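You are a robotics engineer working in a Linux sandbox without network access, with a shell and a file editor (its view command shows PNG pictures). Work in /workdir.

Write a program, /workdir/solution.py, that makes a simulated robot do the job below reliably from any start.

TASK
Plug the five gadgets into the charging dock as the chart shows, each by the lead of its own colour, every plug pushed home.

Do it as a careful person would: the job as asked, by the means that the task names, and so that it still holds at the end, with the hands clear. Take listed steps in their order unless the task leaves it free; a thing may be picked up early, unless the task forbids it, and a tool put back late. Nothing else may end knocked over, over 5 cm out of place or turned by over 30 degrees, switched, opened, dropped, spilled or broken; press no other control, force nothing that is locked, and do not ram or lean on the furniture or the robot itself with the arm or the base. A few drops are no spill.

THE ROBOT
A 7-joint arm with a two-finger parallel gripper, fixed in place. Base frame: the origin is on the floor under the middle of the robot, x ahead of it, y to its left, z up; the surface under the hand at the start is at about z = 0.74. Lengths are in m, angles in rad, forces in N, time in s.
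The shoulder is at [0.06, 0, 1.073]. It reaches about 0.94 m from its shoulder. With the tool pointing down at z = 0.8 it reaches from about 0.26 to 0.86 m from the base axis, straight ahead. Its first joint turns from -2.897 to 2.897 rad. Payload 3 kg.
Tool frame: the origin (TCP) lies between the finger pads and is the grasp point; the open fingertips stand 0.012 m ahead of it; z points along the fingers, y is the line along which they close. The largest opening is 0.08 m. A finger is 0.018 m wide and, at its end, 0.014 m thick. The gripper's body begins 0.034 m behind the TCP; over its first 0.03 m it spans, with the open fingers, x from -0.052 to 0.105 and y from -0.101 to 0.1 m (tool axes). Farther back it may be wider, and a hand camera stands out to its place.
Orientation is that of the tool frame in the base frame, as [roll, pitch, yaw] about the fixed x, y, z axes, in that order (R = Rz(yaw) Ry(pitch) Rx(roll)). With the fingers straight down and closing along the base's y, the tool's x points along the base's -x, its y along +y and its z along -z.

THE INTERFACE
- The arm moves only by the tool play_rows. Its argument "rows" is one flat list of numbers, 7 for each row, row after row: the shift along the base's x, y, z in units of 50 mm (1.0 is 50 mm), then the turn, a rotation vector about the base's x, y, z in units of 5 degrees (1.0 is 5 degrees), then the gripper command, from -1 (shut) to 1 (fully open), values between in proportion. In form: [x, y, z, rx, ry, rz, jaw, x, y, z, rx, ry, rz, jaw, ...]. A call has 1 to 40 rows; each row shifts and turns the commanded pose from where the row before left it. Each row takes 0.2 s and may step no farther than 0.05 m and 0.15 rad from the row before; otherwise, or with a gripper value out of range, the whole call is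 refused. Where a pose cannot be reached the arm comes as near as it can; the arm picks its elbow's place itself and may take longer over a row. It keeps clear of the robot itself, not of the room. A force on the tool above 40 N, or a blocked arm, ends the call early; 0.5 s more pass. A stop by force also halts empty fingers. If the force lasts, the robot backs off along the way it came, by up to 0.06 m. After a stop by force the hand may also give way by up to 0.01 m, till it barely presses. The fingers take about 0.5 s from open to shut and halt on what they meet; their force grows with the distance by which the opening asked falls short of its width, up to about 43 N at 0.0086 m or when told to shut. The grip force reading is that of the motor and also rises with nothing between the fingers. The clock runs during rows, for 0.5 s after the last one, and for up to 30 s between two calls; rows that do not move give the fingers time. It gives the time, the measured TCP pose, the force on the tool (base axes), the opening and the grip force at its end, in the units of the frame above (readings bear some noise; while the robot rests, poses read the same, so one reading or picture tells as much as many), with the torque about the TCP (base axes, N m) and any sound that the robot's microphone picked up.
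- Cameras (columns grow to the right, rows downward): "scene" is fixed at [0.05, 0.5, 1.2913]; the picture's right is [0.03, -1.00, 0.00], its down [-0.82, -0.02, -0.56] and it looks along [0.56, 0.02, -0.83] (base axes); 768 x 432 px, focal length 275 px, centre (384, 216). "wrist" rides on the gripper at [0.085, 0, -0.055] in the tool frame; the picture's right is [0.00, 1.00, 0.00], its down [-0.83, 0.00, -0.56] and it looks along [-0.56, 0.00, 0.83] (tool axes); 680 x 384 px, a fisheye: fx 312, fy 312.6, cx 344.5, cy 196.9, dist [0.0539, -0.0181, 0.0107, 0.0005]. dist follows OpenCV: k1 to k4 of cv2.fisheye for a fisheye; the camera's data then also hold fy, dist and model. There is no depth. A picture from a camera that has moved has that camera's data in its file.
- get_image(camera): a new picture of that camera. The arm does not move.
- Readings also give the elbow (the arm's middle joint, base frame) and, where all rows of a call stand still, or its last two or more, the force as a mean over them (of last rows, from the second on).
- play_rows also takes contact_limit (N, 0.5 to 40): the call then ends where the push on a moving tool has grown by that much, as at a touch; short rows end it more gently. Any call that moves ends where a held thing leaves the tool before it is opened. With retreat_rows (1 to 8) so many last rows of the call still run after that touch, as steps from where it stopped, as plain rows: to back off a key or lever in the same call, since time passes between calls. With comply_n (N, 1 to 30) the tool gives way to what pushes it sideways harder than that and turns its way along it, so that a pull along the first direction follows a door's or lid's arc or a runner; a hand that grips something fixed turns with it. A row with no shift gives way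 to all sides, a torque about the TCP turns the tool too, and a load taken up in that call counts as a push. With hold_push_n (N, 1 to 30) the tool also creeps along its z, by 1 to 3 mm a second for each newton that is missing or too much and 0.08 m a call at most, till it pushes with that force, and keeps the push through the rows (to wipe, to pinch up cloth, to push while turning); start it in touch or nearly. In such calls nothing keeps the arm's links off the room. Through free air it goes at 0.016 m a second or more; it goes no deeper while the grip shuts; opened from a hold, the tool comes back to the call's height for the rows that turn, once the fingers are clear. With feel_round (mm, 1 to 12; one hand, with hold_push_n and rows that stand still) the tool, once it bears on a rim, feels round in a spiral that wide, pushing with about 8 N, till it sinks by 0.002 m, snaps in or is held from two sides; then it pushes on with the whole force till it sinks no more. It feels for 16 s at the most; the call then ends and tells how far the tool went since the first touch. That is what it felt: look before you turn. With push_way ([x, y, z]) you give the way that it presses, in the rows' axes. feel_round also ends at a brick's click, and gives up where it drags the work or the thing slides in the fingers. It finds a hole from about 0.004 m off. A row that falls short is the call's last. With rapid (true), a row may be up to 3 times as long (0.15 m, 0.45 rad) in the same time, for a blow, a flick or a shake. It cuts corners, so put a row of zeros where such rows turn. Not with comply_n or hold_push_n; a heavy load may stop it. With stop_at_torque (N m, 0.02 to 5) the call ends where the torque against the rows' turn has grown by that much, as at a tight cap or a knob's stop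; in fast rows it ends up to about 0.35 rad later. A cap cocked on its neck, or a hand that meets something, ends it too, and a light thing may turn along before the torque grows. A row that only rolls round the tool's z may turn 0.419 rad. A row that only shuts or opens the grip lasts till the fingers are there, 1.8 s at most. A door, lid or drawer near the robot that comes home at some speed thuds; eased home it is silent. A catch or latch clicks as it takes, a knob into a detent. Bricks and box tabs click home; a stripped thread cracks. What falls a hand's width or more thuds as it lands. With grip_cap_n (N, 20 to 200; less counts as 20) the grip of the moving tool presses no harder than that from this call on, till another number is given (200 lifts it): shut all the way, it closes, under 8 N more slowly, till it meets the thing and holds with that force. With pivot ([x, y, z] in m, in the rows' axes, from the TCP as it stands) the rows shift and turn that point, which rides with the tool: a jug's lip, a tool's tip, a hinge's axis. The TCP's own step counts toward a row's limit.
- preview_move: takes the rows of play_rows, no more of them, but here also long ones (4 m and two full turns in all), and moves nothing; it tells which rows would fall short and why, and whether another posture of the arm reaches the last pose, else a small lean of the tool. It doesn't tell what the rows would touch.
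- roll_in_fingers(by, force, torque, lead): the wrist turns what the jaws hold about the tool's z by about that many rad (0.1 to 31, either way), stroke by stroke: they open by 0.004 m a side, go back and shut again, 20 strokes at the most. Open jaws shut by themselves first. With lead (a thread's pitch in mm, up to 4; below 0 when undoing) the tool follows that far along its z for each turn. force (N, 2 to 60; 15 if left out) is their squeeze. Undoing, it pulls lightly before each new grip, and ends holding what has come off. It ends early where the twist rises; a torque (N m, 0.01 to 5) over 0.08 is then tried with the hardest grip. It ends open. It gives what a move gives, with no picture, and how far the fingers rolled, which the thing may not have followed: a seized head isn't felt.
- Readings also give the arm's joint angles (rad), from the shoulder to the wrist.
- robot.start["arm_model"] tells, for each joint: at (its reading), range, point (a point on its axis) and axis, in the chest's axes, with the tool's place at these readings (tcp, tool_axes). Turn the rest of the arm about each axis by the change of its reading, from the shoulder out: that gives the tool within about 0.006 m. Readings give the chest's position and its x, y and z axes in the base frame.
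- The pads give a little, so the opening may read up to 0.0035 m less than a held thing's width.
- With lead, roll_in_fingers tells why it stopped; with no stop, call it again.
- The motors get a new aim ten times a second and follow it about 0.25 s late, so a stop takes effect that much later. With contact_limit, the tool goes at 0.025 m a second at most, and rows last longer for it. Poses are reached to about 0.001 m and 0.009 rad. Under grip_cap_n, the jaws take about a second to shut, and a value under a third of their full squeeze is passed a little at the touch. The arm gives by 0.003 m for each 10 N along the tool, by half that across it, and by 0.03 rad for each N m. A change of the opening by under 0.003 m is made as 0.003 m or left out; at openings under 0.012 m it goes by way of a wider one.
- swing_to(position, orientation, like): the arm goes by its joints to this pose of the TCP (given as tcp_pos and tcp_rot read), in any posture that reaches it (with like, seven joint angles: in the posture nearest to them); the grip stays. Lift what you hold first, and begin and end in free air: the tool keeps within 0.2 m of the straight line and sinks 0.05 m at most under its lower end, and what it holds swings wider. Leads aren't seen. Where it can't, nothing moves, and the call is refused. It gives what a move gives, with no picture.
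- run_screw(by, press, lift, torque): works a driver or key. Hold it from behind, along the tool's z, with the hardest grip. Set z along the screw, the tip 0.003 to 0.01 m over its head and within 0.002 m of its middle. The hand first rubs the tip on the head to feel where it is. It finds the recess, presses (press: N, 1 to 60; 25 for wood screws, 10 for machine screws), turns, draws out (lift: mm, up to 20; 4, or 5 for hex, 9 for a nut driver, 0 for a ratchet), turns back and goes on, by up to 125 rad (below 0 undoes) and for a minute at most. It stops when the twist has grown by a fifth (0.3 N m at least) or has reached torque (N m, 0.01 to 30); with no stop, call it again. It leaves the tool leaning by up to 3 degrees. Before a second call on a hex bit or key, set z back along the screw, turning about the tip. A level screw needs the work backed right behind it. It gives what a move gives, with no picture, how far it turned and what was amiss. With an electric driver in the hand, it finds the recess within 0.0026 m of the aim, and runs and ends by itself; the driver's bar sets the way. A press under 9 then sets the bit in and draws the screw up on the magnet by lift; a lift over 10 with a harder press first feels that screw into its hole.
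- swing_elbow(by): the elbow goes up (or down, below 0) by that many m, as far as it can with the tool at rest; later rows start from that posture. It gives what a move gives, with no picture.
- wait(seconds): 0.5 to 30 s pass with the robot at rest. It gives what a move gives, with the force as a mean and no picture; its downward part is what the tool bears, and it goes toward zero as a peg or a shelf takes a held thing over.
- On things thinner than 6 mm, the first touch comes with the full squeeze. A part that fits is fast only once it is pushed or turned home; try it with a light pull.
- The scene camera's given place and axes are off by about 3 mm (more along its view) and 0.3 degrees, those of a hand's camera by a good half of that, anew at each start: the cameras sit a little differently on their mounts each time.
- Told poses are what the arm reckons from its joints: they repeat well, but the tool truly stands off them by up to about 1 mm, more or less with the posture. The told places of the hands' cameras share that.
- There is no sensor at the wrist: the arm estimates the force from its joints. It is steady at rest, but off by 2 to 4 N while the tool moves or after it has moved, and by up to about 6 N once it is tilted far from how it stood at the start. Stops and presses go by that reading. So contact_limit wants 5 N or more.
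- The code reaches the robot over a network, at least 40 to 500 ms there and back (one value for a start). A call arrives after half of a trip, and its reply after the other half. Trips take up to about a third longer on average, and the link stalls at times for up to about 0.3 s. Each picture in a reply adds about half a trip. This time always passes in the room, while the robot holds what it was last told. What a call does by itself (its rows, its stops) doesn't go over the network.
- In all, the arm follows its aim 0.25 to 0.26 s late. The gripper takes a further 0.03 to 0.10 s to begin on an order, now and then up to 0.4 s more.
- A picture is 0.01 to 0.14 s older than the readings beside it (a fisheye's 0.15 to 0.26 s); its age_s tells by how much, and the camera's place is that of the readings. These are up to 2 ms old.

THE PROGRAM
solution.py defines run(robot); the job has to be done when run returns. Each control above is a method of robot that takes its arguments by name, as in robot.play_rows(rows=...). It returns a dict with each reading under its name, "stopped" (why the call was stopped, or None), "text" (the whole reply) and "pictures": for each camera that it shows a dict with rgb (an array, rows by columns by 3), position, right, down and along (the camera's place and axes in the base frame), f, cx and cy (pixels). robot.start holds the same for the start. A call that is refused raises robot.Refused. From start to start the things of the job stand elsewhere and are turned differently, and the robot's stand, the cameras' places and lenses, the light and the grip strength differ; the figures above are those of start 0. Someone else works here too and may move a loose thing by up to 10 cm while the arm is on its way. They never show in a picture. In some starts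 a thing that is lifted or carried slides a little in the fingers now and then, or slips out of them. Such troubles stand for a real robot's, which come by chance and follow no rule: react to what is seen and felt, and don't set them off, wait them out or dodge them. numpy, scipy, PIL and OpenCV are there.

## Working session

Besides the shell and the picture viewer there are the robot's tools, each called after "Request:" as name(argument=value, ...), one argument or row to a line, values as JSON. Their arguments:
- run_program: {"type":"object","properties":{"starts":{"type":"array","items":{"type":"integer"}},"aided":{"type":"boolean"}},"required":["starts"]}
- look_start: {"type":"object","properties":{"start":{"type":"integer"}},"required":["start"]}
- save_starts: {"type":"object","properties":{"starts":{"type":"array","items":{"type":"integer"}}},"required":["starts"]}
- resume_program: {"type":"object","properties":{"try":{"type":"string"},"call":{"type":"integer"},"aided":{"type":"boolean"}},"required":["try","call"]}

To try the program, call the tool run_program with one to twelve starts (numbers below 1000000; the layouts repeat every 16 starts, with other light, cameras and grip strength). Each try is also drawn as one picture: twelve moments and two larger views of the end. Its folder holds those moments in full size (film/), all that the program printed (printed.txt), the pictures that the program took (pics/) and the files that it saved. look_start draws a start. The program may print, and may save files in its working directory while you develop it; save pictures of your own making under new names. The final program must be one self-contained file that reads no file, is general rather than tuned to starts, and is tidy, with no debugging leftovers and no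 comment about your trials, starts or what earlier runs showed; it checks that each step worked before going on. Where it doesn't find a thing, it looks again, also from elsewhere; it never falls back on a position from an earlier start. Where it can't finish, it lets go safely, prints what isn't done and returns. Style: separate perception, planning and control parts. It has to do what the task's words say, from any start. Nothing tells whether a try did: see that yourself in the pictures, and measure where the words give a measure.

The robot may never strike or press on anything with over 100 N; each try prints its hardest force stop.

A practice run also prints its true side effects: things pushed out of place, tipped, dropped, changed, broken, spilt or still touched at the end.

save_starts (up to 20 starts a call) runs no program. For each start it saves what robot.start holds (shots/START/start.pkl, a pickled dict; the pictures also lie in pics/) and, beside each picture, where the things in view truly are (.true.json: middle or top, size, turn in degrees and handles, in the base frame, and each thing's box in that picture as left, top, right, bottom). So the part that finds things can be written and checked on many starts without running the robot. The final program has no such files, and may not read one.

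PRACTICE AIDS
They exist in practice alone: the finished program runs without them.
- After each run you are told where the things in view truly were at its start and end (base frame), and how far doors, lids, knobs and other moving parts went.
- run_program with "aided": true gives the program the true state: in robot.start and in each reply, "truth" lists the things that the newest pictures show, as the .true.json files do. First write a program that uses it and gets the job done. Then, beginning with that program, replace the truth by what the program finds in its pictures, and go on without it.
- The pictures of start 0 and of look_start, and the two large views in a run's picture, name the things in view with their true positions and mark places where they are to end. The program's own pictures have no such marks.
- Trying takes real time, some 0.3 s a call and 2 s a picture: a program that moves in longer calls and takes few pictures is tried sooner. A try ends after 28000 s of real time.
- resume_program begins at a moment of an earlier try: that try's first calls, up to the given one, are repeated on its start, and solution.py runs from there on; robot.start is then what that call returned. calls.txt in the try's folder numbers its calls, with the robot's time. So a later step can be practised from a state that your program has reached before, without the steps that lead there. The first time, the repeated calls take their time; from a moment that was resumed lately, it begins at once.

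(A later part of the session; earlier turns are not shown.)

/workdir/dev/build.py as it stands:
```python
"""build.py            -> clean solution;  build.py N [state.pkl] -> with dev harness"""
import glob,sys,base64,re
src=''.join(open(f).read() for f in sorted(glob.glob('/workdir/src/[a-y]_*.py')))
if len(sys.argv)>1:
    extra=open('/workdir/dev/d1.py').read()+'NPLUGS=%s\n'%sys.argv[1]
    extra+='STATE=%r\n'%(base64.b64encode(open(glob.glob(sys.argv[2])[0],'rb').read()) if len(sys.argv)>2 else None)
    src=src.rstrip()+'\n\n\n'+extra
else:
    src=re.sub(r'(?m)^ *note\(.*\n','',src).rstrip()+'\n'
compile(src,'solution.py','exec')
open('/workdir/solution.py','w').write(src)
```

```bash
cd /workdir; cat src/o_plan.py src/n_room.py
```

```text
TAKE_LEAN = 46.0                # the hand's best lean over a lying plug; its back just clears the table
PROP_ANGLES = (-17, -11, -5, 0, 4, 9)       # how far a plug on its tip may stand against the way that it is to be turned
STEEPEST_HOLD = 61.0            # the greatest angle in the fingers from which a plug can be stood on its tip
PRESS_LIFT = 0.003              # how far a plug stands out under the fingers, so that it can be pressed flat
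FEEL_ANGLES = (-8.0, 50.0)      # how far from upright it is when its place in the fingers is felt for
PLAY = 0.004                    # between each finger and the plug, as the hand comes down round it
HOVER = 0.05                    # how far over a plug the hand stops to look
LOW = 0.045                     # the least height at which a plug is carried
OVER_THE_CORDS = 0.19           # the height at which the hand passes over the leads that are plugged in
LAYING_SIDES = (0.05, -0.08, 0.14, -0.14)   # how far to the side of its slot a lead is let down, try after try
THINKING_TIME = 30.0            # how long a search for the best way may take
TETHER = 0.22                   # how far from its seated end a lead's other end is worked on


def hold_angle(grip):
    """How far a held plug points away from the fingers' direction, toward the camera, in degrees."""
    return np.degrees(np.arctan2(grip.axis[0], grip.axis[2]))


def rear_grip(shape, angle):
    """A plug that is held by its rear end, at this angle in the fingers."""
    axes = turn([0, np.radians(angle - 90), 0]) @ np.diag([1.0, -1.0, -1.0])
    return Plug(shape, np.array([-0.003, 0.0, 0.004]) + HOLD_BEHIND * axes[:, 0], axes)


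def fingers_at(place, heading, lean, floor):
    """The tool's pose with the fingers' lowest edge over a place, at the height of floor."""
    axes = tool_axes(heading, lean)
    lowest = FINGER_ENDS[0 if lean > 0 else 1] if abs(lean) > 5 else FINGER_ENDS.mean(0)
    return np.array([place[0], place[1], floor]) - axes @ lowest, axes


def fingers_round(plug, heading, lean, shift=0.0, lift=0.0):
    """The tool's pose with the fingers reaching to a lying plug's underside, at its hold or farther along.

    A plug on edge is taken by its upper part only, or it would be hard to turn between the pads."""
    place = plug.hold + shift * plug.axis
    underside = max(plug.bottom, place[2] - plug.height / 2)
    lift = min(lift + 0.0045, 0.004) if plug.on_edge else lift
    return fingers_at(place, heading, lean, max(plug.bottom, underside + lift) + 0.0003)


def upright_pose(grip, tip, heading, tilt=0.0):
    """The tool's pose that puts the held plug's tip at this place, tilted from upright toward heading."""
    axes = tool_axes(heading, tilt - hold_angle(grip))
    return tip - axes @ grip.tip, axes


def prop_pose(grip, tip, heading, tilt, turned):
    """The tool's pose once a plug that was set on its tip with this tilt has been turned by so many degrees."""
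    return upright_pose(pivoted(grip, turned), tip, heading, tilt + turned)


def prop_stroke(turn_by):
    """The angles that a stroke goes through. A little is lost in the arm's give, and a little gained as the plug slides in."""
    return np.linspace(0, 0.85 * turn_by + 4 * np.sign(turn_by), 2 + int(abs(turn_by) / 9))


def prop_force(tilt):
    """How hard to press a plug on its tip so that it does not skid, when it is tilted so far the way that it is turned."""
    return np.clip(13.5 - 0.35 * tilt, 7, 15)


def cheapest(options, extra_cost):
    """The option with the least whole cost, or None. Each comes with a first cost; extra_cost may give None to rule it out."""
    best, deadline = (np.inf, None), time.process_time() + THINKING_TIME
    for cost, *option in sorted(options, key=lambda option: option[0]):
        if cost >= best[0] or time.process_time() > deadline:
            break
        extra = extra_cost(best[0] - cost, *option)
        if extra is not None and cost + extra < best[0]:
            best = (cost + extra, option)
    return best[1]


def varied(options, failures):
    """Options with their first costs shaken a little, so that a way that has failed is not taken over and over."""
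    chance = np.random.default_rng(failures)
    return [(cost + chance.uniform(0, min(max(failures - 1, 0), 4)), *option) for cost, *option in options]


@dataclass
class Grasp:
    """A way to take a lying plug, or a piece of cord."""
    plug: Plug
    pose: tuple
    opening: float

    @classmethod
    def of(cls, plug, lean, twist=0, lift=0.0, shift=0.0):
        askew = np.radians(twist)
        opening = plug.shape.diagonal / abs(np.cos(askew)) + 0.018 * abs(np.tan(askew)) + 2 * PLAY
        return cls(plug, fingers_round(plug, turn(askew * UP) @ plug.axis, lean, shift, lift), opening)

    def trouble(self, room, kinematics, budget):
        """A cost for the leads that are in the hand's way. None if it is over the budget or the hand has no room."""
        under_fingers = room.in_the_way(self.pose, finger_boxes(self.opening + 0.002), 0.001)
        cost = min(30, under_fingers + room.in_the_way(self.pose, HAND, 0.001) / 4) / 2
        if cost < budget and min(room.clearance(raised(self.pose, h), self.opening) for h in (0, 0.02, 0.05)) > 0.003 \
                and kinematics.reaches(self.pose, raised(self.pose, HOVER)):
            return cost
        return None


def plan_grasp(room, kinematics, plug, failures):
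    """The best way to take a lying plug, or None.

    Best is a hand that leans far. Taken too steeply, the plug has to be pressed flat afterwards; taken from its tip's
    side, it can only be laid elsewhere."""
    if room.site.local(plug.centre)[1] < TABLE_FRONT:
        return None
    options = []
    for lean, twist in itertools.product((TAKE_LEAN, 38, 31, 24, 18, 12, 6, 0), (0, 15, -15, 30, -30)):
        give = np.clip((TAKE_LEAN - lean) / 34, 0, 1)         # a leaning hand presses down a cord that holds its plug up
        laid = lying(plug.shape, plug.centre, plug.axis, plug.bottom, plug.on_edge, max(plug.pitch, give * plug.pitch))
        angle, cost = 90 - lean + np.degrees(laid.pitch), abs(twist) / 10 + 15 * (laid.pitch - plug.pitch) ** 2
        if angle < STEEPEST_HOLD - 1:
            options.append((cost + max(0.0, angle - 45) / 8, laid, lean, twist, -0.0015, 0.0))
        else:
            options += [(cost + 3 + angle / 60 + 300 * shift, laid, lean, twist, PRESS_LIFT, shift + 0.009 * (lean == 0))
                        for shift in (0.0015, 0.007)]
    for lean, twist, shift in itertools.product((0, 20, -20), (0, 20, -20, 40, -40, 180, 160, -160, 140, -140), (0.006, 0.012)):
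        cost = 9 + abs(lean) / 20 + 100 * shift + min(abs(twist), 180 - abs(twist)) / 12 + (abs(twist) > 90)
        options.append((cost, plug, lean, twist, PRESS_LIFT, shift))
    best = cheapest(varied(options, failures), lambda budget, *way: Grasp.of(*way).trouble(room, kinematics, budget))
    return best and Grasp.of(*best)


def plan_second_look(room, kinematics, plug, pose):
    """A pose near this one over a plug, with the hand leaning otherwise, so that the two views tell its height. Or None."""
    own = tool_lean(pose[1])
    for lean in sorted((0, 10, 20, 35, TAKE_LEAN), key=lambda lean: -abs(lean - own)):
        other = raised(fingers_round(plug, pose[1][:, 0], lean), HOVER)
        if abs(lean - own) > 19 and min(room.clearance(p, 0.05) for p in kinematics.line(pose, other)) > 0.004 and kinematics.reaches(other):
            return other
    return None


def plan_tow(room, kinematics, plug, cord, failures):
    """How to draw a plug into the open by its cord: the grasp on the cord and where to take it, or None."""
    site = room.site
    options = [(abs(distance - 0.06) / 0.03 + abs(lean) / 20 + abs(twist) / 180, piece, lean, twist, distance)
               for piece, distance in cord[1:] for lean in (0, 20) for twist in (0, 180)]
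    best = cheapest(varied(options, failures), lambda budget, *way: Grasp.of(*way[:3]).trouble(room, kinematics, budget))
    if best is None:
        return None
    grasp, distance, goals = Grasp.of(*best[:3]), best[3], []
    for along, back in itertools.product(np.arange(-0.26, 0.27, 0.02), (-0.15, -0.17, -0.19)):
        place = site.at(along, back, 0)
        to_plug = (plug.centre - place) * (1, 1, 0)
        towed = place + min(distance, np.linalg.norm(to_plug)) * unit(to_plug)
        pose = fingers_at(place, to_plug * np.sign(to_plug @ grasp.pose[1][:, 0]), 0, site.table + 0.014)
        goals.append((max(site.local(towed)[1], -0.11) / 0.01 + np.linalg.norm(to_plug) / 0.06, towed, pose))

    def extra_cost(budget, towed, pose):
        cost = room.crowding(towed, 0.03) / 40
        return cost if cost < budget and room.clearance(pose, 0.02) > 0.005 and kinematics.reaches(pose) else None

    goal = cheapest(goals, extra_cost)
    return goal and (grasp, goal[1])


def plan_toppling(room, kinematics, plug, failures):
    """Two poses between which the shut fingers brush across a plug that lies on edge, and so tip it onto a face. Or None."""
    def stroke(side, twist, lean):
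        heading, floor = turn(np.radians(twist) * UP) @ plug.axis, room.site.table + plug.shape.thickness + 0.0012
        across = side * np.cross(UP, level(plug.axis))
        return [fingers_at(plug.centre + way * across, heading, lean, floor) for way in (-0.028, 0.012)]

    def extra_cost(budget, *way):
        first, last = stroke(*way)
        cost = (room.in_the_way(first, finger_boxes(0.0), 0.002) + room.crowding(last[0], 0.01)) / 10
        if cost < budget and min(room.clearance(pose, 0.0) for pose in (first, last)) > 0.004 \
                and kinematics.reaches(first, last, raised(first, HOVER)):
            return cost
        return None

    options = [(abs(twist) / 90 + lean / 20 + 3 * (side != (-1) ** failures), side, twist, lean)
               for side in (1, -1) for twist in (0, 180) for lean in (0, 20)]
    best = cheapest(options, extra_cost)
    return best and stroke(*best)


def work_spots(room, near, heading, anchor):
    """Places and headings on the table's free front, each with a cost for its distance and its turn."""
    site, spots = room.site, []
    for along, back in itertools.product(np.arange(-0.24, 0.25, 0.02), (-0.09, -0.11, -0.13, -0.15, -0.17)):
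        place = site.at(along, back, 0)
        if anchor is None or np.linalg.norm((place - anchor)[:2]) < TETHER:
            for degrees in range(-75, 121, 15):
                turned = np.degrees(np.arccos(np.clip(site.heading(degrees) @ level(heading), -1, 1)))
                cost = np.linalg.norm((place - near)[:2]) / 0.04 + turned / 40 + abs(degrees) / 120
                spots.append((cost, place, site.heading(degrees)))
    return spots


def plan_flattening(room, kinematics, grip, pose, anchor):
    """Where to press a held plug flat on the table, with the hand at its full lean: the grasp that it ends in, or None."""
    def grasp(place, heading):
        return Grasp.of(lying(grip.shape, place, heading, room.site.table, grip.on_edge), TAKE_LEAN)

    def extra_cost(budget, place, heading):
        cost = room.crowding(place, 0.022) / 3
        trouble = grasp(place, heading).trouble(room, kinematics, budget - cost) if cost < budget else None
        return None if trouble is None else cost + trouble

    spot = cheapest(work_spots(room, grip.carried(*pose).centre, pose[1][:, 0], anchor), extra_cost)
    return spot and grasp(*spot)


def plan_prop(room, kinematics, grip, pose, anchor, turn_by):
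    """Where to set a held plug on its tip in order to turn it by so many degrees: place, heading and tilt, or None.

    The farther the hand can lean back, the less the tip skids. On the dock's top the camera leaves more room for that."""
    site, near = room.site, grip.carried(*pose).centre
    on_the_dock = [(np.linalg.norm((place - near)[:2]) / 0.08 + abs(degrees) / 60 + 9 * (anchor is None), place, site.heading(degrees))
                   for place in (site.at(along, DIGIT_ROW, DOCK_HEIGHT) for along in np.arange(-0.075, 0.076, 0.015))
                   for degrees in range(-60, 91, 15)]
    options = []
    for against in PROP_ANGLES:
        tilt = -np.sign(turn_by) * against
        position, axes = upright_pose(grip, np.zeros(3), site.back, tilt)
        headroom = min(position[2] + HAND_CORNERS @ axes[2]) - 0.004
        spots = on_the_dock * int(headroom > -DOCK_HEIGHT) + (work_spots(room, near, pose[1][:, 0], anchor) if headroom > 0 else [])
        options += [(cost + max(against / 2.5, against / 6), place, heading, tilt) for cost, place, heading in spots]

    def extra_cost(budget, place, heading, tilt):
        poses = [prop_pose(grip, place, heading, tilt, turn_by * share) for share in (0, 0.5, 1)]
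        return standing_cost(room, kinematics, grip, pose, place, poses, budget)

    return cheapest(options, extra_cost)


def plan_feeling(room, kinematics, grip, pose, anchor):
    """Where on the table to feel how a held plug sits: place and heading, or None."""
    def extra_cost(budget, place, heading):
        poses = [upright_pose(grip, place, heading, tilt) for tilt in FEEL_ANGLES]
        return standing_cost(room, kinematics, grip, pose, place, poses, budget)

    return cheapest(work_spots(room, grip.carried(*pose).tip, pose[1][:, 0], anchor), extra_cost)


def standing_cost(room, kinematics, grip, start, place, poses, budget):
    """A cost for the leads near a plug that stands at this place. None if it is over the budget or the hand cannot get there."""
    cost = room.crowding(place, 0.016) / 2 + sum(room.in_the_way(pose, HAND, 0.002) for pose in poses) / 12
    if cost < budget and min(room.clearance(raised(pose, -0.001), grip.across) for pose in poses) > 0.001 \
            and kinematics.reaches(*poses, raised(poses[0], 0.03), raised(poses[-1], 0.03)) \
            and plan_route(room, kinematics, start, raised(poses[0], 0.012), grip.across, LOW, grip):
        return cost
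    return None


def plan_put_down(room, kinematics, grip, pose, anchor, free_end, failures):
    """Where to let go of a held plug so that it comes to lie in the open: the tool's pose, or None.

    It is kept far along the table from the lead's free end, lest the slack hang over the edge."""
    plug, angle = grip.carried(*pose), hold_angle(grip)

    def release(place, heading):
        axes = tool_axes(heading * np.copysign(1, angle), np.clip(np.copysign(90, angle) - angle, -25, 40))
        lowest = min(min(np.vstack(grip.parts() + [FINGER_ENDS]) @ axes[2]), min(HAND_CORNERS @ axes[2]) - 0.004)
        return place - (axes @ grip.centre) * (1, 1, 0) + (0.002 - lowest) * UP, axes

    def extra_cost(budget, place, heading):
        pose = release(place, heading)
        along, back, _ = room.site.local(place)
        cost = room.crowding(place, 0.035) / 5 + abs(back + (0.155 if free_end is None else 0.12)) / 0.03
        cost += 0.0 if free_end is None else max(0.0, 0.25 - abs(along - free_end)) / 0.01
        if cost < budget and room.clearance(pose, 0.04) > 0.005 and kinematics.reaches(pose):
            again = Grasp.of(lying(grip.shape, place, heading, room.site.table), TAKE_LEAN)
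            return cost + max(0.0, 0.028 - room.clearance(raised(again.pose, 0.02), 0.03)) / 0.004
        return None

    spot = cheapest(varied(work_spots(room, plug.centre, pose[1][:, 0] * np.copysign(1, angle), anchor), failures), extra_cost)
    return spot and release(*spot)


def plan_laying(room, kinematics, grip, slot, side):
    """Poses that let a lead down, hanging by its wide plug, so that its other end comes to lie in the open. Or None."""
    site = room.site
    along = site.local(slot)[0]

    def way(aside, back):
        return [upright_pose(grip, site.at(along + aside, back, height), site.heading(0), 25) for height in (LEAD_LENGTH, LEAD_LENGTH - 0.12)]

    def extra_cost(budget, aside, back):
        cost = sum(room.crowding(site.at(along + aside * share, back * share, 0), 0.04) for share in (0.7, 0.45)) / 100
        return cost if cost < budget and kinematics.reaches(*way(aside, back)) else None

    options = [(abs(aside - side) / 0.04 + (back + 0.245) / 0.02, aside, back)
               for aside in np.arange(-0.15, 0.151, 0.03) for back in (-0.245, -0.22, -0.19)]
    best = cheapest(options, extra_cost)
    return best and way(*best)


def plan_insertion(room, kinematics, grip, socket):
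    """The heading with which the hand has most room to put the held plug into this socket, or None."""
    if grip.shape == SMALL_ROUND:
        choices = (0, -30, 30, -60, 60, -90, 90)
    else:
        choices = (-90, 90) if grip.on_edge else (0,)
    options = []
    for degrees in choices:
        heading = room.site.heading(degrees)
        home, over = (upright_pose(grip, socket.place + h * UP, heading) for h in (-grip.shape.tip, 0.03))
        gap = room.clearance(home, grip.across)
        if gap > (0.001 if grip.shape == WIDE else 0.003) and kinematics.reaches(home, over):
            options.append((min(gap, 0.008) - abs(degrees) * 1e-5, degrees))
    return room.site.heading(max(options)[1]) if options else None


def plan_leaning_touch(room, kinematics, grip, place, heading):
    """The tool's pose with the held plug's tip at this place and leaning as far as there is room for, or None."""
    for tilt in (45, 35, 25):
        pose = upright_pose(grip, place, heading, tilt)
        if room.clearance(pose, grip.across) > 0.003 and kinematics.reaches(pose, raised(pose, 0.012)):
            return pose
    return None


def plan_regrip(room, kinematics, socket):
    """How to hold a plug that stands in this socket: the grip and the tool's pose, or None."""
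    for angle in range(20, -1, -4):
        grip = rear_grip(socket.shape, angle)
        heading = plan_insertion(room, kinematics, grip, socket)
        if heading is not None:
            return grip, upright_pose(grip, socket.place - socket.shape.tip * UP, heading)
    return None


def best_hold_angle(room, kinematics, grip, socket, square):
    """The angle in the fingers that does for this socket with the least turning and some to spare, or None.

    A plug that may be askew between the pads has to be turned by some degrees: that squares it."""
    @functools.cache
    def works(angle):
        return plan_insertion(room, kinematics, pivoted(grip, angle - now), socket) is not None

    now = hold_angle(grip)
    if square and works(now):
        return now
    for spare in (4, 2, 0):
        for angle in range(26, 1, -2):
            if abs(angle - now) > (2 if square else 7) and all(works(angle + off) for off in (0, spare, -spare)):
                return angle
    return None


class TapSearch:
    """Where a hole may be, after taps that missed it. Offsets are across and along the camera's line of sight."""

    def __init__(self, window, doubt):
        self.window = np.array(window)
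        self.grid = np.stack(np.meshgrid(*[np.arange(-0.005, 0.00501, 0.0002)] * 2), -1)
        spread = (self.grid / doubt) ** 2
        self.belief = np.exp(-spread.sum(2) / 2) + 0.03 * np.exp(-spread.sum(2) / 12)

    def _finds(self, offset):
        return np.exp(-(((self.grid - offset) / self.window) ** 4).sum(2))

    def missed(self, offset):
        self.belief = self.belief * (1 - 0.85 * self._finds(offset))

    def next(self):
        chance = cv2.filter2D(self.belief, -1, self._finds(np.zeros(2)), borderType=cv2.BORDER_CONSTANT)
        return self.grid[np.unravel_index(chance.argmax(), chance.shape)]


# The hand in the tool's axes: palm, the box behind it, camera and wrist, each by a low and a high corner.
HAND = np.array([[[-0.032, -0.101, -0.11], [0.032, 0.101, -0.034]], [[-0.052, -0.045, -0.13], [0.0, 0.045, -0.045]],
                 [[0.03, -0.025, -0.11], [0.106, 0.025, -0.048]], [[-0.05, -0.05, -0.26], [0.05, 0.05, -0.11]]])
HAND_CORNERS = np.array([corner for box in HAND for corner in itertools.product(*box.T)])
WRIST_CAMERA = np.array([0.085, 0.0, -0.055])
FINGER = ((-0.005, 0.012, 0.0146), (-0.013, -0.005, 0.021), (-0.034, -0.013, 0.0265))       # from, to, thickness
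FINGER_ENDS = np.array([[-0.009, 0.0, 0.012], [0.009, 0.0, 0.012]])


@functools.cache
def finger_boxes(opening):
    """Both fingers, each in three pieces, for they grow thicker toward the palm."""
    return np.array([np.sort([[-0.009, side * opening / 2, back], [0.009, side * (opening / 2 + thickness), front]], axis=0)
                     for back, front, thickness in FINGER for side in (1, -1)])


def box_distance(points, boxes):
    """How far each point is from the nearest of these boxes; negative inside."""
    beyond = np.abs(points[:, None] - boxes.mean(1)) - (boxes[:, 1] - boxes[:, 0]) / 2
    return (np.linalg.norm(np.maximum(beyond, 0), axis=2) + np.minimum(beyond.max(2), 0)).min(1)


def box_surface(box):
    """Points on the top and the sides of a box."""
    step = 0.007 if np.prod(box[1] - box[0]) < 0.002 else 0.03
    points = np.stack(np.meshgrid(*[np.linspace(a, b, int((b - a) / step) + 2) for a, b in box.T]), -1).reshape(-1, 3)
    return points[(points == box[1]).any(1) | (points == box[0])[:, :2].any(1)]


class Room:
    """What the hand has to keep off: the fixed things, the table, and if it can, the leads that lie about."""

    def __init__(self, bench, loose=np.zeros((0, 3))):
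        self.site, self.loose, self.boxes = bench.site, loose, np.array(bench.boxes())
        surface = np.vstack([box_surface(box) for box in self.boxes])
        self.fixed = self.site.at(0, 0, 0) + surface @ np.array([self.site.along, self.site.back, UP])

    def clearance(self, pose, opening):
        """The hand's distance from the fixed things and, fingers apart, from the table."""
        position, axes = pose
        near = self.fixed[np.linalg.norm(self.fixed - (position - 0.1 * axes[:, 2]), axis=1) < 0.19]
        gaps = box_distance((near - position) @ axes, np.vstack([HAND, finger_boxes(opening)]))
        return min(gaps.min(initial=1.0), (position[2] + HAND_CORNERS @ axes[2]).min() - self.site.table)

    def plug_clearance(self, plug):
        return box_distance(self.site.local(np.vstack(plug.parts())), self.boxes).min()

    def in_the_way(self, pose, boxes, margin):
        """How many points of the leads lie within a margin of these boxes of the tool."""
        position, axes = pose
        near = self.loose[np.linalg.norm(self.loose - position, axis=1) < 0.16]
        return int((box_distance((near - position) @ axes, boxes) < margin).sum())

    def overlook(self, place, radius):
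        """Forgets the bits of lead round a place: they are what is being taken."""
        self.loose = self.loose[np.linalg.norm(self.loose - place, axis=1) > radius]

    def renew(self, place, radius, loose):
        """Replaces the bits of lead round a place by those of a closer look."""
        self.overlook(place, radius)
        self.loose = np.vstack([self.loose, loose[np.linalg.norm(loose - place, axis=1) < radius]])

    def crowding(self, place, radius):
        return int((np.linalg.norm((self.loose - place)[:, :2], axis=1) < radius).sum())


def viewpoint(place, heading, lean):
    """The tool's pose that puts the wrist camera at this place. It looks straight down at a lean of 34."""
    axes = tool_axes(heading, lean)
    return place - axes @ WRIST_CAMERA, axes


def raised(pose, by):
    return pose[0] + by * UP, pose[1]


def plan_route(room, kinematics, start, goal, opening, lowest, held=None):
    """The corners of a way up, across and down, or None.

    It runs as low as the room allows, with the TCP at least this high. Where the arm cannot follow it, it runs nearer to the
    robot, or with the fingers straight down, or at last with less room to spare round a held plug."""
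    def is_free(rise, fall, across, slopes, margin):
        limit = min(0.008, *(room.clearance(pose, opening) for pose in ((start, goal) if slopes else (rise, fall))))
        if limit <= 0 or any(room.clearance(pose, opening) < limit - 1e-6 for pose in across + slopes):
            return False
        return held is None or (all(room.plug_clearance(held.carried(*pose)) > margin for pose in across)
                                and all(room.plug_clearance(held.carried(*pose)) > 0.006 for pose in slopes)
                                and all(held.carried(*pose).tip[2] > room.site.table + 0.008 for pose in across))

    for margin, upright, inward in itertools.product((0.025, 0.008) if held else (0,), (False, True), (0.0, 0.05, 0.1)):
        for height in room.site.table + np.arange(lowest, 0.4, 0.02):
            rise, fall = (raised((p - inward * level(p), axes), max(0.0, height - p[2])) for p, axes in (start, goal))
            corners = [rise, *((p, tool_axes(axes[:, 0])) for p, axes in (rise, fall) if upright), fall]
            across = [pose for a, b in itertools.pairwise(corners) for pose in kinematics.line(a, b, 0.02)]
            slopes = kinematics.line(start, rise, 0.02) + kinematics.line(goal, fall, 0.02) if inward else []
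            if is_free(rise, fall, across, slopes, margin):
                if kinematics.reaches(*corners, *across[1::3]):
                    return corners + [goal]
                break
    return None
```

```bash
cd /workdir/dev; cat d1.py; python3 build.py 30; python3 -c "import ast;ast.parse(open('/workdir/solution.py').read())"
```

```text
import pickle,base64,traceback
np.set_printoptions(precision=1,suppress=True,linewidth=200)
DEV={'calls':0,'job':None,'truth':None,'log':open('log.txt','w'),'pic':0}
def _f(a):
    j=DEV['job']
    if isinstance(a,Plug):
        k=('W' if a.shape==WIDE else 'r' if a.shape==SMALL_ROUND else 'c' if a.shape==CORD else 's')+('E' if a.on_edge else '')
        if np.linalg.norm(a.centre)<0.1: return '%s a=%.1f yaw=%.1f hold%s tip%s m%.2f'%(k,hold_angle(a),np.degrees(a.axis[1]),a.hold*1000,a.tip*1000,a.misfit)
        s=j.bench.site; return '%s %s hd%.0f p%.0f m%.2f'%(k,s.local(a.centre)*1000,np.degrees(np.arctan2(a.axis@s.along,-a.axis@s.back)),np.degrees(a.axis[2]),a.misfit)
    if isinstance(a,np.ndarray): return str(a*1000 if np.abs(a).max()<0.2 else a)
    if isinstance(a,(float,np.floating)): return '%.1fmm'%(a*1000) if abs(a)<0.05 else '%.2f'%a
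    return str(a)
def note(*a):
    DEV['log'].write('[%d t%.0f p%d] '%(DEV['calls'],DEV.get('t',0),DEV['pic'])+' '.join(_f(x) for x in a)+'\n'); DEV['log'].flush()
    if a[0] in ('JAM',): DEV['job'].robot.get_image(camera='wrist')
    pass
class Spy:
    def __init__(s,r): s.r=r; s.start=r.start; s.Refused=r.Refused
    def __getattr__(s,n):
        def f(**k):
            o=getattr(s.r,n)(**k); DEV['calls']+=1; DEV['t']=o.get('time',DEV.get('t',0)); DEV['pic']+=n=='get_image'
            if n=='get_image' and o.get('truth') and DEV.get('h') and DEV['h'].grip is not None:
                h=DEV['h']; nm=('wide ' if h.grip.shape==WIDE else 'small ')+h.colour+' plug'
                for t in o['truth']:
                    if t['name']==nm: note('   truth hold~',(np.array(t['centre'])-h.arm.position)@h.arm.axes,'site',h.bench.site.local(np.array(t['centre']))*1000,'tilt',t['tilt'],'yaw',t['yaw'],'lean',tool_lean(h.arm.axes),'foot',t['foot_top_z'])
            if o.get('stopped') and not (k.get('contact_limit',99)<8): note('STOP',o['stopped'][:100],o['wrist_force'])
            if 'out of reach' in (o.get('text') or ''): note('SHORT',[l for l in o['text'].split('\n') if 'reach' in l],o['joint angles'])
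            if 'thud' in (o.get('text') or ''): note('THUD')
            return o
        return f
_hi=Handling.__init__
def _h(s,*a): _hi(s,*a); DEV['h']=s
Handling.__init__=_h
_g=Handling.give_up
def _gu(s):
    r=s.arm.robot; r.get_image(camera='wrist'); r.get_image(camera='scene'); _g(s)
Handling.give_up=_gu
def save(job):
    pickle.dump((job.bench.site.origin,job.bench.site.yaw,job.arm.lens.mount,job.arm.lens.white),open('cal.pkl','wb'))
    pickle.dump(dict(calls=DEV['calls'],origin=job.bench.site.origin,yaw=job.bench.site.yaw,mount=job.arm.lens.mount,white=job.arm.lens.white,chart=job.chart,camera=job.arm.camera,
      sockets={c:(s.place,s.shape==SMALL_ROUND) for c,s in job.bench.sockets.items()},seated=[(s.place,s.shape==WIDE,s.shape==SMALL_ROUND) for s in job.bench.seated],model=job.arm.kinematics.__dict__),open('state%d.pkl'%DEV['calls'],'wb'))
def load(robot):
    st=pickle.loads(base64.b64decode(STATE)); DEV['calls']=st['calls']
    Kinematics.__init__=lambda s,start: s.__dict__.update(st['model'])
    robot.start=robot.wait(seconds=0.5); robot.start['pictures']=robot.get_image(camera='wrist')['pictures']; job=DEV['job']=Job(robot)
    job.arm.camera=st.get('camera',job.arm.camera)
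    job.arm.lens=Lens(st['mount'],st['white']); job.chart=st['chart']; job.arm.set_jaws(job.arm.opening)
    job.bench=Bench(Site(st['origin'],st['yaw']),{c:Socket(p,SMALL_ROUND if r else SMALL_FLAT) for c,(p,r) in st['sockets'].items()},
        [Socket(p,WIDE if w else SMALL_ROUND if r else SMALL_FLAT) for p,w,r in st['seated']])
    job.survey=lambda:None
    return job
_pn=Job.plug_in_next
def _p(job):
    save(job); DEV['n']=DEV.get('n',0)+1
    if DEV['n']>NPLUGS: raise Setback('dev limit')
    _pn(job)
Job.plug_in_next=_p
def run(robot):
    robot=Spy(robot)
    job=DEV['job']=load(robot) if STATE else Job(robot)
    try: job.do()
    except Exception:
        note(traceback.format_exc()); print('CRASH',traceback.format_exc()[-300:])
    if job.bench: save(job); print('seated',len(job.bench.seated),'attempts',DEV.get('n'))
```

Request:
run_program(
  starts=[64,66,71,73,68,69,72,78],
)

```text
start 64: the program ran to its end; ended at 1220 s after 666 calls; force stops 0; side effects: none; picture: runs/052_start64/film.png
truly, at the start (base frame, m): red lead middle [0.278, 0.75, 0.742]; wide red plug middle [0.317, 0.641, 0.744], turned 37.0 degrees; small red plug middle [0.354, 0.662, 0.745], turned -69.0 degrees; green lead middle [0.581, 0.187, 0.742]; wide green plug middle [0.497, 0.267, 0.744], turned -110.0 degrees; small green plug middle [0.532, 0.29, 0.744], turned 124.0 degrees; blue lead middle [0.259, 0.536, 0.743]; wide blue plug middle [0.318, 0.437, 0.744], turned 20.0 degrees; small blue plug middle [0.348, 0.467, 0.744], turned -56.0 degrees; pink lead middle [0.187, 0.64, 0.742]; wide pink plug middle [0.267, 0.556, 0.744], turned -26.0 degrees; small pink plug middle [0.291, 0.591, 0.744], turned -36.0 degrees; yellow lead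 middle [0.561, 0.315, 0.742]; wide yellow plug middle [0.449, 0.351, 0.744], turned 142.0 degrees; small yellow plug middle [0.474, 0.385, 0.744], turned 143.0 degrees
truly, at the end (base frame, m): red lead middle [0.46, 0.597, 0.838]; wide red plug middle [0.449, 0.526, 0.785], turned 46.0 degrees; small red plug middle [0.418, 0.668, 0.864], turned 134.0 degrees; green lead middle [0.472, 0.632, 0.829]; wide green plug middle [0.425, 0.55, 0.785], turned 45.0 degrees; small green plug middle [0.474, 0.613, 0.846], turned 45.0 degrees; blue lead middle [0.517, 0.542, 0.833]; wide blue plug middle [0.473, 0.501, 0.785], turned 47.0 degrees; small blue plug middle [0.529, 0.557, 0.861], turned -136.0 degrees; pink lead middle [0.537, 0.481, 0.828]; wide pink plug middle [0.521, 0.453, 0.785], turned 47.0 degrees; small pink plug middle [0.584, 0.502, 0.859], turned 42.0 degrees; yellow lead middle [0.589, 0.463, 0.839]; wide yellow plug middle [0.497, 0.477, 0.785], turned 44.0 degrees; small yellow plug middle [0.639, 0.446, 0.873], turned 45.0 degrees; pocket radio middle [0.418, 0.667, 0.8], turned -45.0 degrees
seated 10 attempts 11

start 66: the program ran to its end; ended at 1294 s after 694 calls; force stops 2, the hardest at 52 N; side effects: none; picture: runs/052_start66/film.png
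truly, at the start (base frame, m): red lead middle [0.147, 0.75, 0.742]; wide red plug middle [0.255, 0.707, 0.744], turned 85.0 degrees; small red plug middle [0.263, 0.748, 0.745], turned -20.0 degrees; green lead middle [0.502, 0.354, 0.743]; wide green plug middle [0.386, 0.343, 0.744], turned -107.0 degrees; small green plug middle [0.392, 0.384, 0.744], turned -119.0 degrees; blue lead middle [0.217, 0.598, 0.743]; wide blue plug middle [0.274, 0.498, 0.744], turned 91.0 degrees; small blue plug middle [0.305, 0.527, 0.744], turned -55.0 degrees; pink lead middle [0.132, 0.63, 0.742]; wide pink plug middle [0.194, 0.532, 0.744], turned 36.0 degrees; small pink plug middle [0.224, 0.562, 0.744], turned -47.0 degrees; yellow lead middle [0.523, 0.333, 0.744]; wide yellow plug middle [0.467, 0.435, 0.745], turned -69.0 degrees; small yellow plug middle [0.502, 0.444, 0.745], turned -70.0 degrees
truly, at the end (base frame, m): red lead middle [0.393, 0.67, 0.835]; wide red plug middle [0.378, 0.596, 0.785], turned 46.0 degrees; small red plug middle [0.348, 0.739, 0.864], turned 135.0 degrees; green lead middle [0.377, 0.685, 0.829]; wide green plug middle [0.354, 0.62, 0.785], turned 44.0 degrees; small green plug middle [0.404, 0.683, 0.846], turned -135.0 degrees; blue lead middle [0.463, 0.586, 0.825]; wide blue plug middle [0.402, 0.572, 0.785], turned 45.0 degrees; small blue plug middle [0.459, 0.628, 0.861], turned 44.0 degrees; pink lead middle [0.475, 0.569, 0.829]; wide pink plug middle [0.45, 0.524, 0.785], turned 46.0 degrees; small pink plug middle [0.514, 0.573, 0.859], turned 45.0 degrees; yellow lead middle [0.523, 0.526, 0.852]; wide yellow plug middle [0.426, 0.548, 0.785], turned 45.0 degrees; small yellow plug middle [0.568, 0.518, 0.873], turned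 45.0 degrees; pocket torch middle [0.568, 0.518, 0.804], turned -45.0 degrees
seated 10 attempts 11

start 71: the program ran to its end; ended at 1181 s after 616 calls; force stops 0; side effects: none; picture: runs/052_start71/film.png
truly, at the start (base frame, m): red lead middle [0.309, 0.646, 0.742]; wide red plug middle [0.388, 0.561, 0.744], turned 60.0 degrees; small red plug middle [0.413, 0.595, 0.745], turned -45.0 degrees; green lead middle [0.536, 0.199, 0.742]; wide green plug middle [0.483, 0.302, 0.744], turned -129.0 degrees; small green plug middle [0.524, 0.313, 0.744], turned 105.0 degrees; blue lead middle [0.265, 0.483, 0.742]; wide blue plug middle [0.361, 0.417, 0.744], turned 59.0 degrees; small blue plug middle [0.376, 0.456, 0.744], turned -25.0 degrees; pink lead middle [0.21, 0.621, 0.742]; wide pink plug middle [0.293, 0.54, 0.744], turned 50.0 degrees; small pink plug middle [0.315, 0.575, 0.744], turned -35.0 degrees; yellow lead middle [0.694, 0.266, 0.742]; wide yellow plug middle [0.603, 0.338, 0.744], turned 42.0 degrees; small yellow plug middle [0.636, 0.364, 0.744], turned 124.0 degrees
truly, at the end (base frame, m): red lead middle [0.492, 0.57, 0.841]; wide red plug middle [0.484, 0.49, 0.785], turned 46.0 degrees; small red plug middle [0.454, 0.632, 0.864], turned 136.0 degrees; green lead middle [0.509, 0.594, 0.828]; wide green plug middle [0.46, 0.514, 0.785], turned 45.0 degrees; small green plug middle [0.509, 0.577, 0.846], turned 45.0 degrees; blue lead middle [0.537, 0.517, 0.833]; wide blue plug middle [0.508, 0.466, 0.785], turned 47.0 degrees; small blue plug middle [0.565, 0.521, 0.861], turned -136.0 degrees; pink lead middle [0.584, 0.47, 0.827]; wide pink plug middle [0.557, 0.418, 0.785], turned 45.0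 degrees; small pink plug middle [0.62, 0.467, 0.859], turned 45.0 degrees; yellow lead middle [0.622, 0.435, 0.843]; wide yellow plug middle [0.533, 0.442, 0.785], turned 44.0 degrees; small yellow plug middle [0.674, 0.411, 0.873], turned 45.0 degrees; pocket radio middle [0.454, 0.632, 0.8], turned -45.0 degrees
seated 10 attempts 10

start 73: the program ran to its end; ended at 2586 s after 1448 calls; force stops 1, the hardest at 40 N; side effects: none; picture: runs/052_start73/film.png
truly, at the start (base frame, m): red lead middle [0.299, 0.721, 0.742]; wide red plug middle [0.373, 0.631, 0.744], turned 132.0 degrees; small red plug middle [0.399, 0.663, 0.745], turned -44.0 degrees; green lead middle [0.54, 0.349, 0.743]; wide green plug middle [0.432, 0.376, 0.744], turned -58.0 degrees; small green plug middle [0.444, 0.416, 0.744], turned 165.0 degrees; blue lead middle [0.14, 0.629, 0.742]; wide blue plug middle [0.236, 0.565, 0.744], turned 46.0 degrees; small blue plug middle [0.251, 0.604, 0.744], turned -9.0 degrees; pink lead middle [0.325, 0.606, 0.742]; wide pink plug middle [0.362, 0.497, 0.744], turned 47.0 degrees; small pink plug middle [0.398, 0.518, 0.744], turned -62.0 degrees; yellow lead middle [0.631, 0.288, 0.742]; wide yellow plug middle [0.534, 0.35, 0.744], turned 107.0 degrees; small yellow plug middle [0.563, 0.38, 0.744], turned 131.0 degrees; pocket speaker middle [0.509, 0.648, 0.79], turned -45.0 degrees
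truly, at the end (base frame, m): red lead middle [0.492, 0.619, 0.82]; wide red plug middle [0.485, 0.56, 0.786], turned 45.0 degrees; small red plug middle [0.454, 0.703, 0.864], turned 41.0 degrees; green lead middle [0.488, 0.616, 0.831]; wide green plug middle [0.46, 0.585, 0.785], turned 45.0 degrees; small green plug middle [0.509, 0.648, 0.846], turned -135.0 degrees; blue lead middle [0.523, 0.594, 0.825]; wide blue plug middle [0.509, 0.537, 0.786], turned 44.0 degrees; small blue plug middle [0.564, 0.593, 0.861], turned 45.0 degrees; pink lead middle [0.598, 0.543, 0.844]; wide pink plug middle [0.556, 0.489, 0.785], turned 45.0 degrees; small pink plug middle [0.62, 0.537, 0.859], turned -135.0 degrees; yellow lead middle [0.599, 0.514, 0.835]; wide yellow plug middle [0.532, 0.513, 0.785], turned 43.0 degrees; small yellow plug middle [0.675, 0.482, 0.873], turned 46.0 degrees; pocket torch middle [0.675, 0.482, 0.804], turned -45.0 degrees
seated 10 attempts 24

start 68: the program ran to its end; ended at 1556 s after 796 calls; force stops 1, the hardest at 40 N; side effects: none; picture: runs/052_start68/film.png
truly, at the start (base frame, m): red lead middle [0.171, 0.742, 0.742]; wide red plug middle [0.228, 0.641, 0.744], turned 46.0 degrees; small red plug middle [0.26, 0.668, 0.745], turned -59.0 degrees; green lead middle [0.426, 0.286, 0.742]; wide green plug middle [0.317, 0.326, 0.744], turned -45.0 degrees; small green plug middle [0.339, 0.362, 0.744], turned 152.0 degrees; blue lead middle [0.009, 0.631, 0.743]; wide blue plug middle [0.087, 0.544, 0.744], turned -56.0 degrees; small blue plug middle [0.111, 0.579, 0.744], turned 143.0 degrees; pink lead middle [0.13, 0.564, 0.742]; wide pink plug middle [0.22, 0.491, 0.744], turned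 -25.0 degrees; small pink plug middle [0.239, 0.528, 0.744], turned -28.0 degrees; yellow lead middle [0.505, 0.304, 0.742]; wide yellow plug middle [0.405, 0.362, 0.744], turned 152.0 degrees; small yellow plug middle [0.434, 0.393, 0.744], turned 130.0 degrees; mooncake middle [0.639, 0.165, 0.753], turned -45.0 degrees
truly, at the end (base frame, m): red lead middle [0.34, 0.611, 0.858]; wide red plug middle [0.343, 0.561, 0.785], turned 45.0 degrees; small red plug middle [0.313, 0.703, 0.864], turned 135.0 degrees; green lead middle [0.391, 0.596, 0.822]; wide green plug middle [0.319, 0.585, 0.786], turned 46.0 degrees; small green plug middle [0.368, 0.648, 0.846], turned 42.0 degrees; blue lead middle [0.403, 0.563, 0.838]; wide blue plug middle [0.367, 0.537, 0.785], turned 45.0 degrees; small blue plug middle [0.425, 0.594, 0.861], turned 45.0 degrees; pink lead middle [0.378, 0.523, 0.789]; wide pink plug middle [0.344, 0.525, 0.779], turned 0.0 degrees; small pink plug middle [0.278, 0.441, 0.749], turned 127.0 degrees; yellow lead middle [0.475, 0.509, 0.835]; wide yellow plug middle [0.391, 0.513, 0.785], turned 43.0 degrees; small yellow plug middle [0.533, 0.482, 0.873], turned 48.0 degrees; pocket torch middle [0.533, 0.482, 0.804], turned -45.0 degrees
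Not done: the wide pink plug is not in its socket.
Not done: the small pink plug is not in its socket.
seated 8 attempts 27

start 69: the program ran to its end; ended at 1435 s after 779 calls; force stops 0; side effects: none; picture: runs/052_start69/film.png
truly, at the start (base frame, m): red lead middle [0.242, 0.582, 0.742]; wide red plug middle [0.335, 0.513, 0.744], turned -9.0 degrees; small red plug middle [0.354, 0.55, 0.745], turned -30.0 degrees; green lead middle [0.501, 0.417, 0.745]; wide green plug middle [0.387, 0.432, 0.744], turned 157.0 degrees; small green plug middle [0.402, 0.472, 0.744], turned 180.0 degrees; blue lead middle [0.103, 0.664, 0.742]; wide blue plug middle [0.205, 0.608, 0.745], turned 161.0 degrees; small blue plug middle [0.217, 0.648, 0.744], turned 24.0 degrees; pink lead middle [0.228, 0.7, 0.742]; wide pink plug middle [0.292, 0.604, 0.744], turned -13.0 degrees; small pink plug middle [0.321, 0.634, 0.744], turned -45.0 degrees; yellow lead middle [0.63, 0.323, 0.742]; wide yellow plug middle [0.528, 0.378, 0.744], turned 30.0 degrees; small yellow plug middle [0.555, 0.41, 0.744], turned 138.0 degrees
truly, at the end (base frame, m): red lead middle [0.44, 0.674, 0.831]; wide red plug middle [0.449, 0.596, 0.785], turned 46.0 degrees; small red plug middle [0.419, 0.738, 0.864], turned 135.0 degrees; green lead middle [0.494, 0.635, 0.819]; wide green plug middle [0.425, 0.62, 0.785], turned 44.0 degrees; small green plug middle [0.474, 0.683, 0.846], turned 43.0 degrees; blue lead middle [0.515, 0.638, 0.844]; wide blue plug middle [0.474, 0.572, 0.785], turned 45.0 degrees; small blue plug middle [0.529, 0.628, 0.861], turned -136.0 degrees; pink lead middle [0.52, 0.596, 0.86]; wide pink plug middle [0.521, 0.524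, 0.785], turned 45.0 degrees; small pink plug middle [0.584, 0.573, 0.859], turned -135.0 degrees; yellow lead middle [0.575, 0.547, 0.834]; wide yellow plug middle [0.497, 0.548, 0.785], turned 44.0 degrees; small yellow plug middle [0.639, 0.518, 0.873], turned 47.0 degrees; pocket torch middle [0.639, 0.518, 0.804], turned -45.0 degrees
truly, parts that move: red gift box inner wall turns from 90 (shut) to 0 (open) degrees: 0 at the start, 0 to 0 on the way, 0 at the end; red gift box wall top turns from 90 (shut) to 0 (open) degrees: -0 at the start, -0 to -0 on the way, -0 at the end
seated 10 attempts 14

start 72: the program ran to its end; ended at 1575 s after 792 calls; force stops 0; side effects: none; picture: runs/052_start72/film.png
truly, at the start (base frame, m): red lead middle [0.261, 0.497, 0.742]; wide red plug middle [0.356, 0.43, 0.744], turned -75.0 degrees; small red plug middle [0.373, 0.469, 0.745], turned -53.0 degrees; green lead middle [0.562, 0.222, 0.742]; wide green plug middle [0.463, 0.282, 0.744], turned -98.0 degrees; small green plug middle [0.492, 0.312, 0.744], turned 136.0 degrees; blue lead middle [0.21, 0.566, 0.744]; wide blue plug middle [0.256, 0.454, 0.745], turned 119.0 degrees; small blue plug middle [0.284, 0.485, 0.744], turned 119.0 degrees; pink lead middle [0.214, 0.638, 0.743]; wide pink plug middle [0.279, 0.547, 0.744], turned -81.0 degrees; small pink plug middle [0.309, 0.57, 0.744], turned -90.0 degrees; yellow lead middle [0.736, 0.286, 0.742]; wide yellow plug middle [0.626, 0.323, 0.744], turned 62.0 degrees; small yellow plug middle [0.648, 0.359, 0.744], turned 144.0 degrees
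truly, at the end (base frame, m): red lead middle [0.495, 0.554, 0.855]; wide red plug middle [0.484, 0.49, 0.785], turned 45.0 degrees; small red plug middle [0.454, 0.632, 0.864], turned -135.0 degrees; green lead middle [0.536, 0.526, 0.841]; wide green plug middle [0.46, 0.514, 0.785], turned 45.0 degrees; small green plug middle [0.509, 0.577, 0.846], turned 44.0 degrees; blue lead middle [0.543, 0.506, 0.835]; wide blue plug middle [0.509, 0.466, 0.785], turned -135.0 degrees; small blue plug middle [0.565, 0.523, 0.861], turned 44.0 degrees; pink lead middle [0.603, 0.449, 0.843]; wide pink plug middle [0.556, 0.418, 0.785], turned 44.0 degrees; small pink plug middle [0.62, 0.467, 0.859], turned -133.0 degrees; yellow lead middle [0.608, 0.453, 0.836]; wide yellow plug middle [0.533, 0.442, 0.785], turned 43.0 degrees; small yellow plug middle [0.675, 0.412, 0.873], turned 48.0 degrees; pocket torch middle [0.675, 0.412, 0.804], turned -45.0 degrees
truly, parts that move: red gift box inner wall turns from 90 (shut) to 0 (open) degrees: 0 at the start, 0 to 0 on the way, 0 at the end; red gift box wall top turns from 90 (shut) to 0 (open) degrees: -0 at the start, -0 to -0 on the way, -0 at the end
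seated 10 attempts 12

start 78: the program ran to its end; ended at 1394 s after 724 calls; force stops 1, the hardest at 40 N; side effects: none; picture: runs/052_start78/film.png
truly, at the start (base frame, m): red lead middle [0.17, 0.669, 0.742]; wide red plug middle [0.233, 0.572, 0.744], turned 50.0 degrees; small red plug middle [0.263, 0.601, 0.745], turned -56.0 degrees; green lead middle [0.442, 0.181, 0.742]; wide green plug middle [0.38, 0.278, 0.744], turned -124.0 degrees; small green plug middle [0.419, 0.293, 0.744], turned 110.0 degrees; blue lead middle [-0.003, 0.541, 0.742]; wide blue plug middle [0.093, 0.477, 0.744], turned 55.0 degrees; small blue plug middle [0.108, 0.516, 0.744], turned 149.0 degrees; pink lead middle [0.075, 0.517, 0.743]; wide pink plug middle [0.183, 0.459, 0.744], turned -76.0 degrees; small pink plug middle [0.182, 0.506, 0.744], turned -95.0 degrees; yellow lead middle [0.545, 0.255, 0.742]; wide yellow plug middle [0.463, 0.336, 0.744], turned 35.0 degrees; small yellow plug middle [0.498, 0.359, 0.744], turned 117.0 degrees; pocket speaker middle [0.368, 0.577, 0.79], turned -45.0 degrees
truly, at the end (base frame, m): red lead middle [0.35, 0.558, 0.85]; wide red plug middle [0.343, 0.49, 0.785], turned 45.0 degrees; small red plug middle [0.313, 0.633, 0.864], turned -135.0 degrees; green lead middle [0.39, 0.531, 0.822]; wide green plug middle [0.319, 0.514, 0.785], turned 45.0 degrees; small green plug middle [0.367, 0.577, 0.846], turned 44.0 degrees; blue lead middle [0.449, 0.462, 0.849]; wide blue plug middle [0.367, 0.466, 0.785], turned 44.0 degrees; small blue plug middle [0.425, 0.525, 0.861], turned 45.0 degrees; pink lead middle [0.435, 0.475, 0.848]; wide pink plug middle [0.415, 0.418, 0.785],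 turned 45.0 degrees; small pink plug middle [0.478, 0.466, 0.859], turned 45.0 degrees; yellow lead middle [0.486, 0.434, 0.83]; wide yellow plug middle [0.391, 0.442, 0.785], turned 44.0 degrees; small yellow plug middle [0.533, 0.412, 0.873], turned 47.0 degrees; hand warmer middle [0.478, 0.466, 0.797], turned -45.0 degrees
seated 10 attempts 11
```

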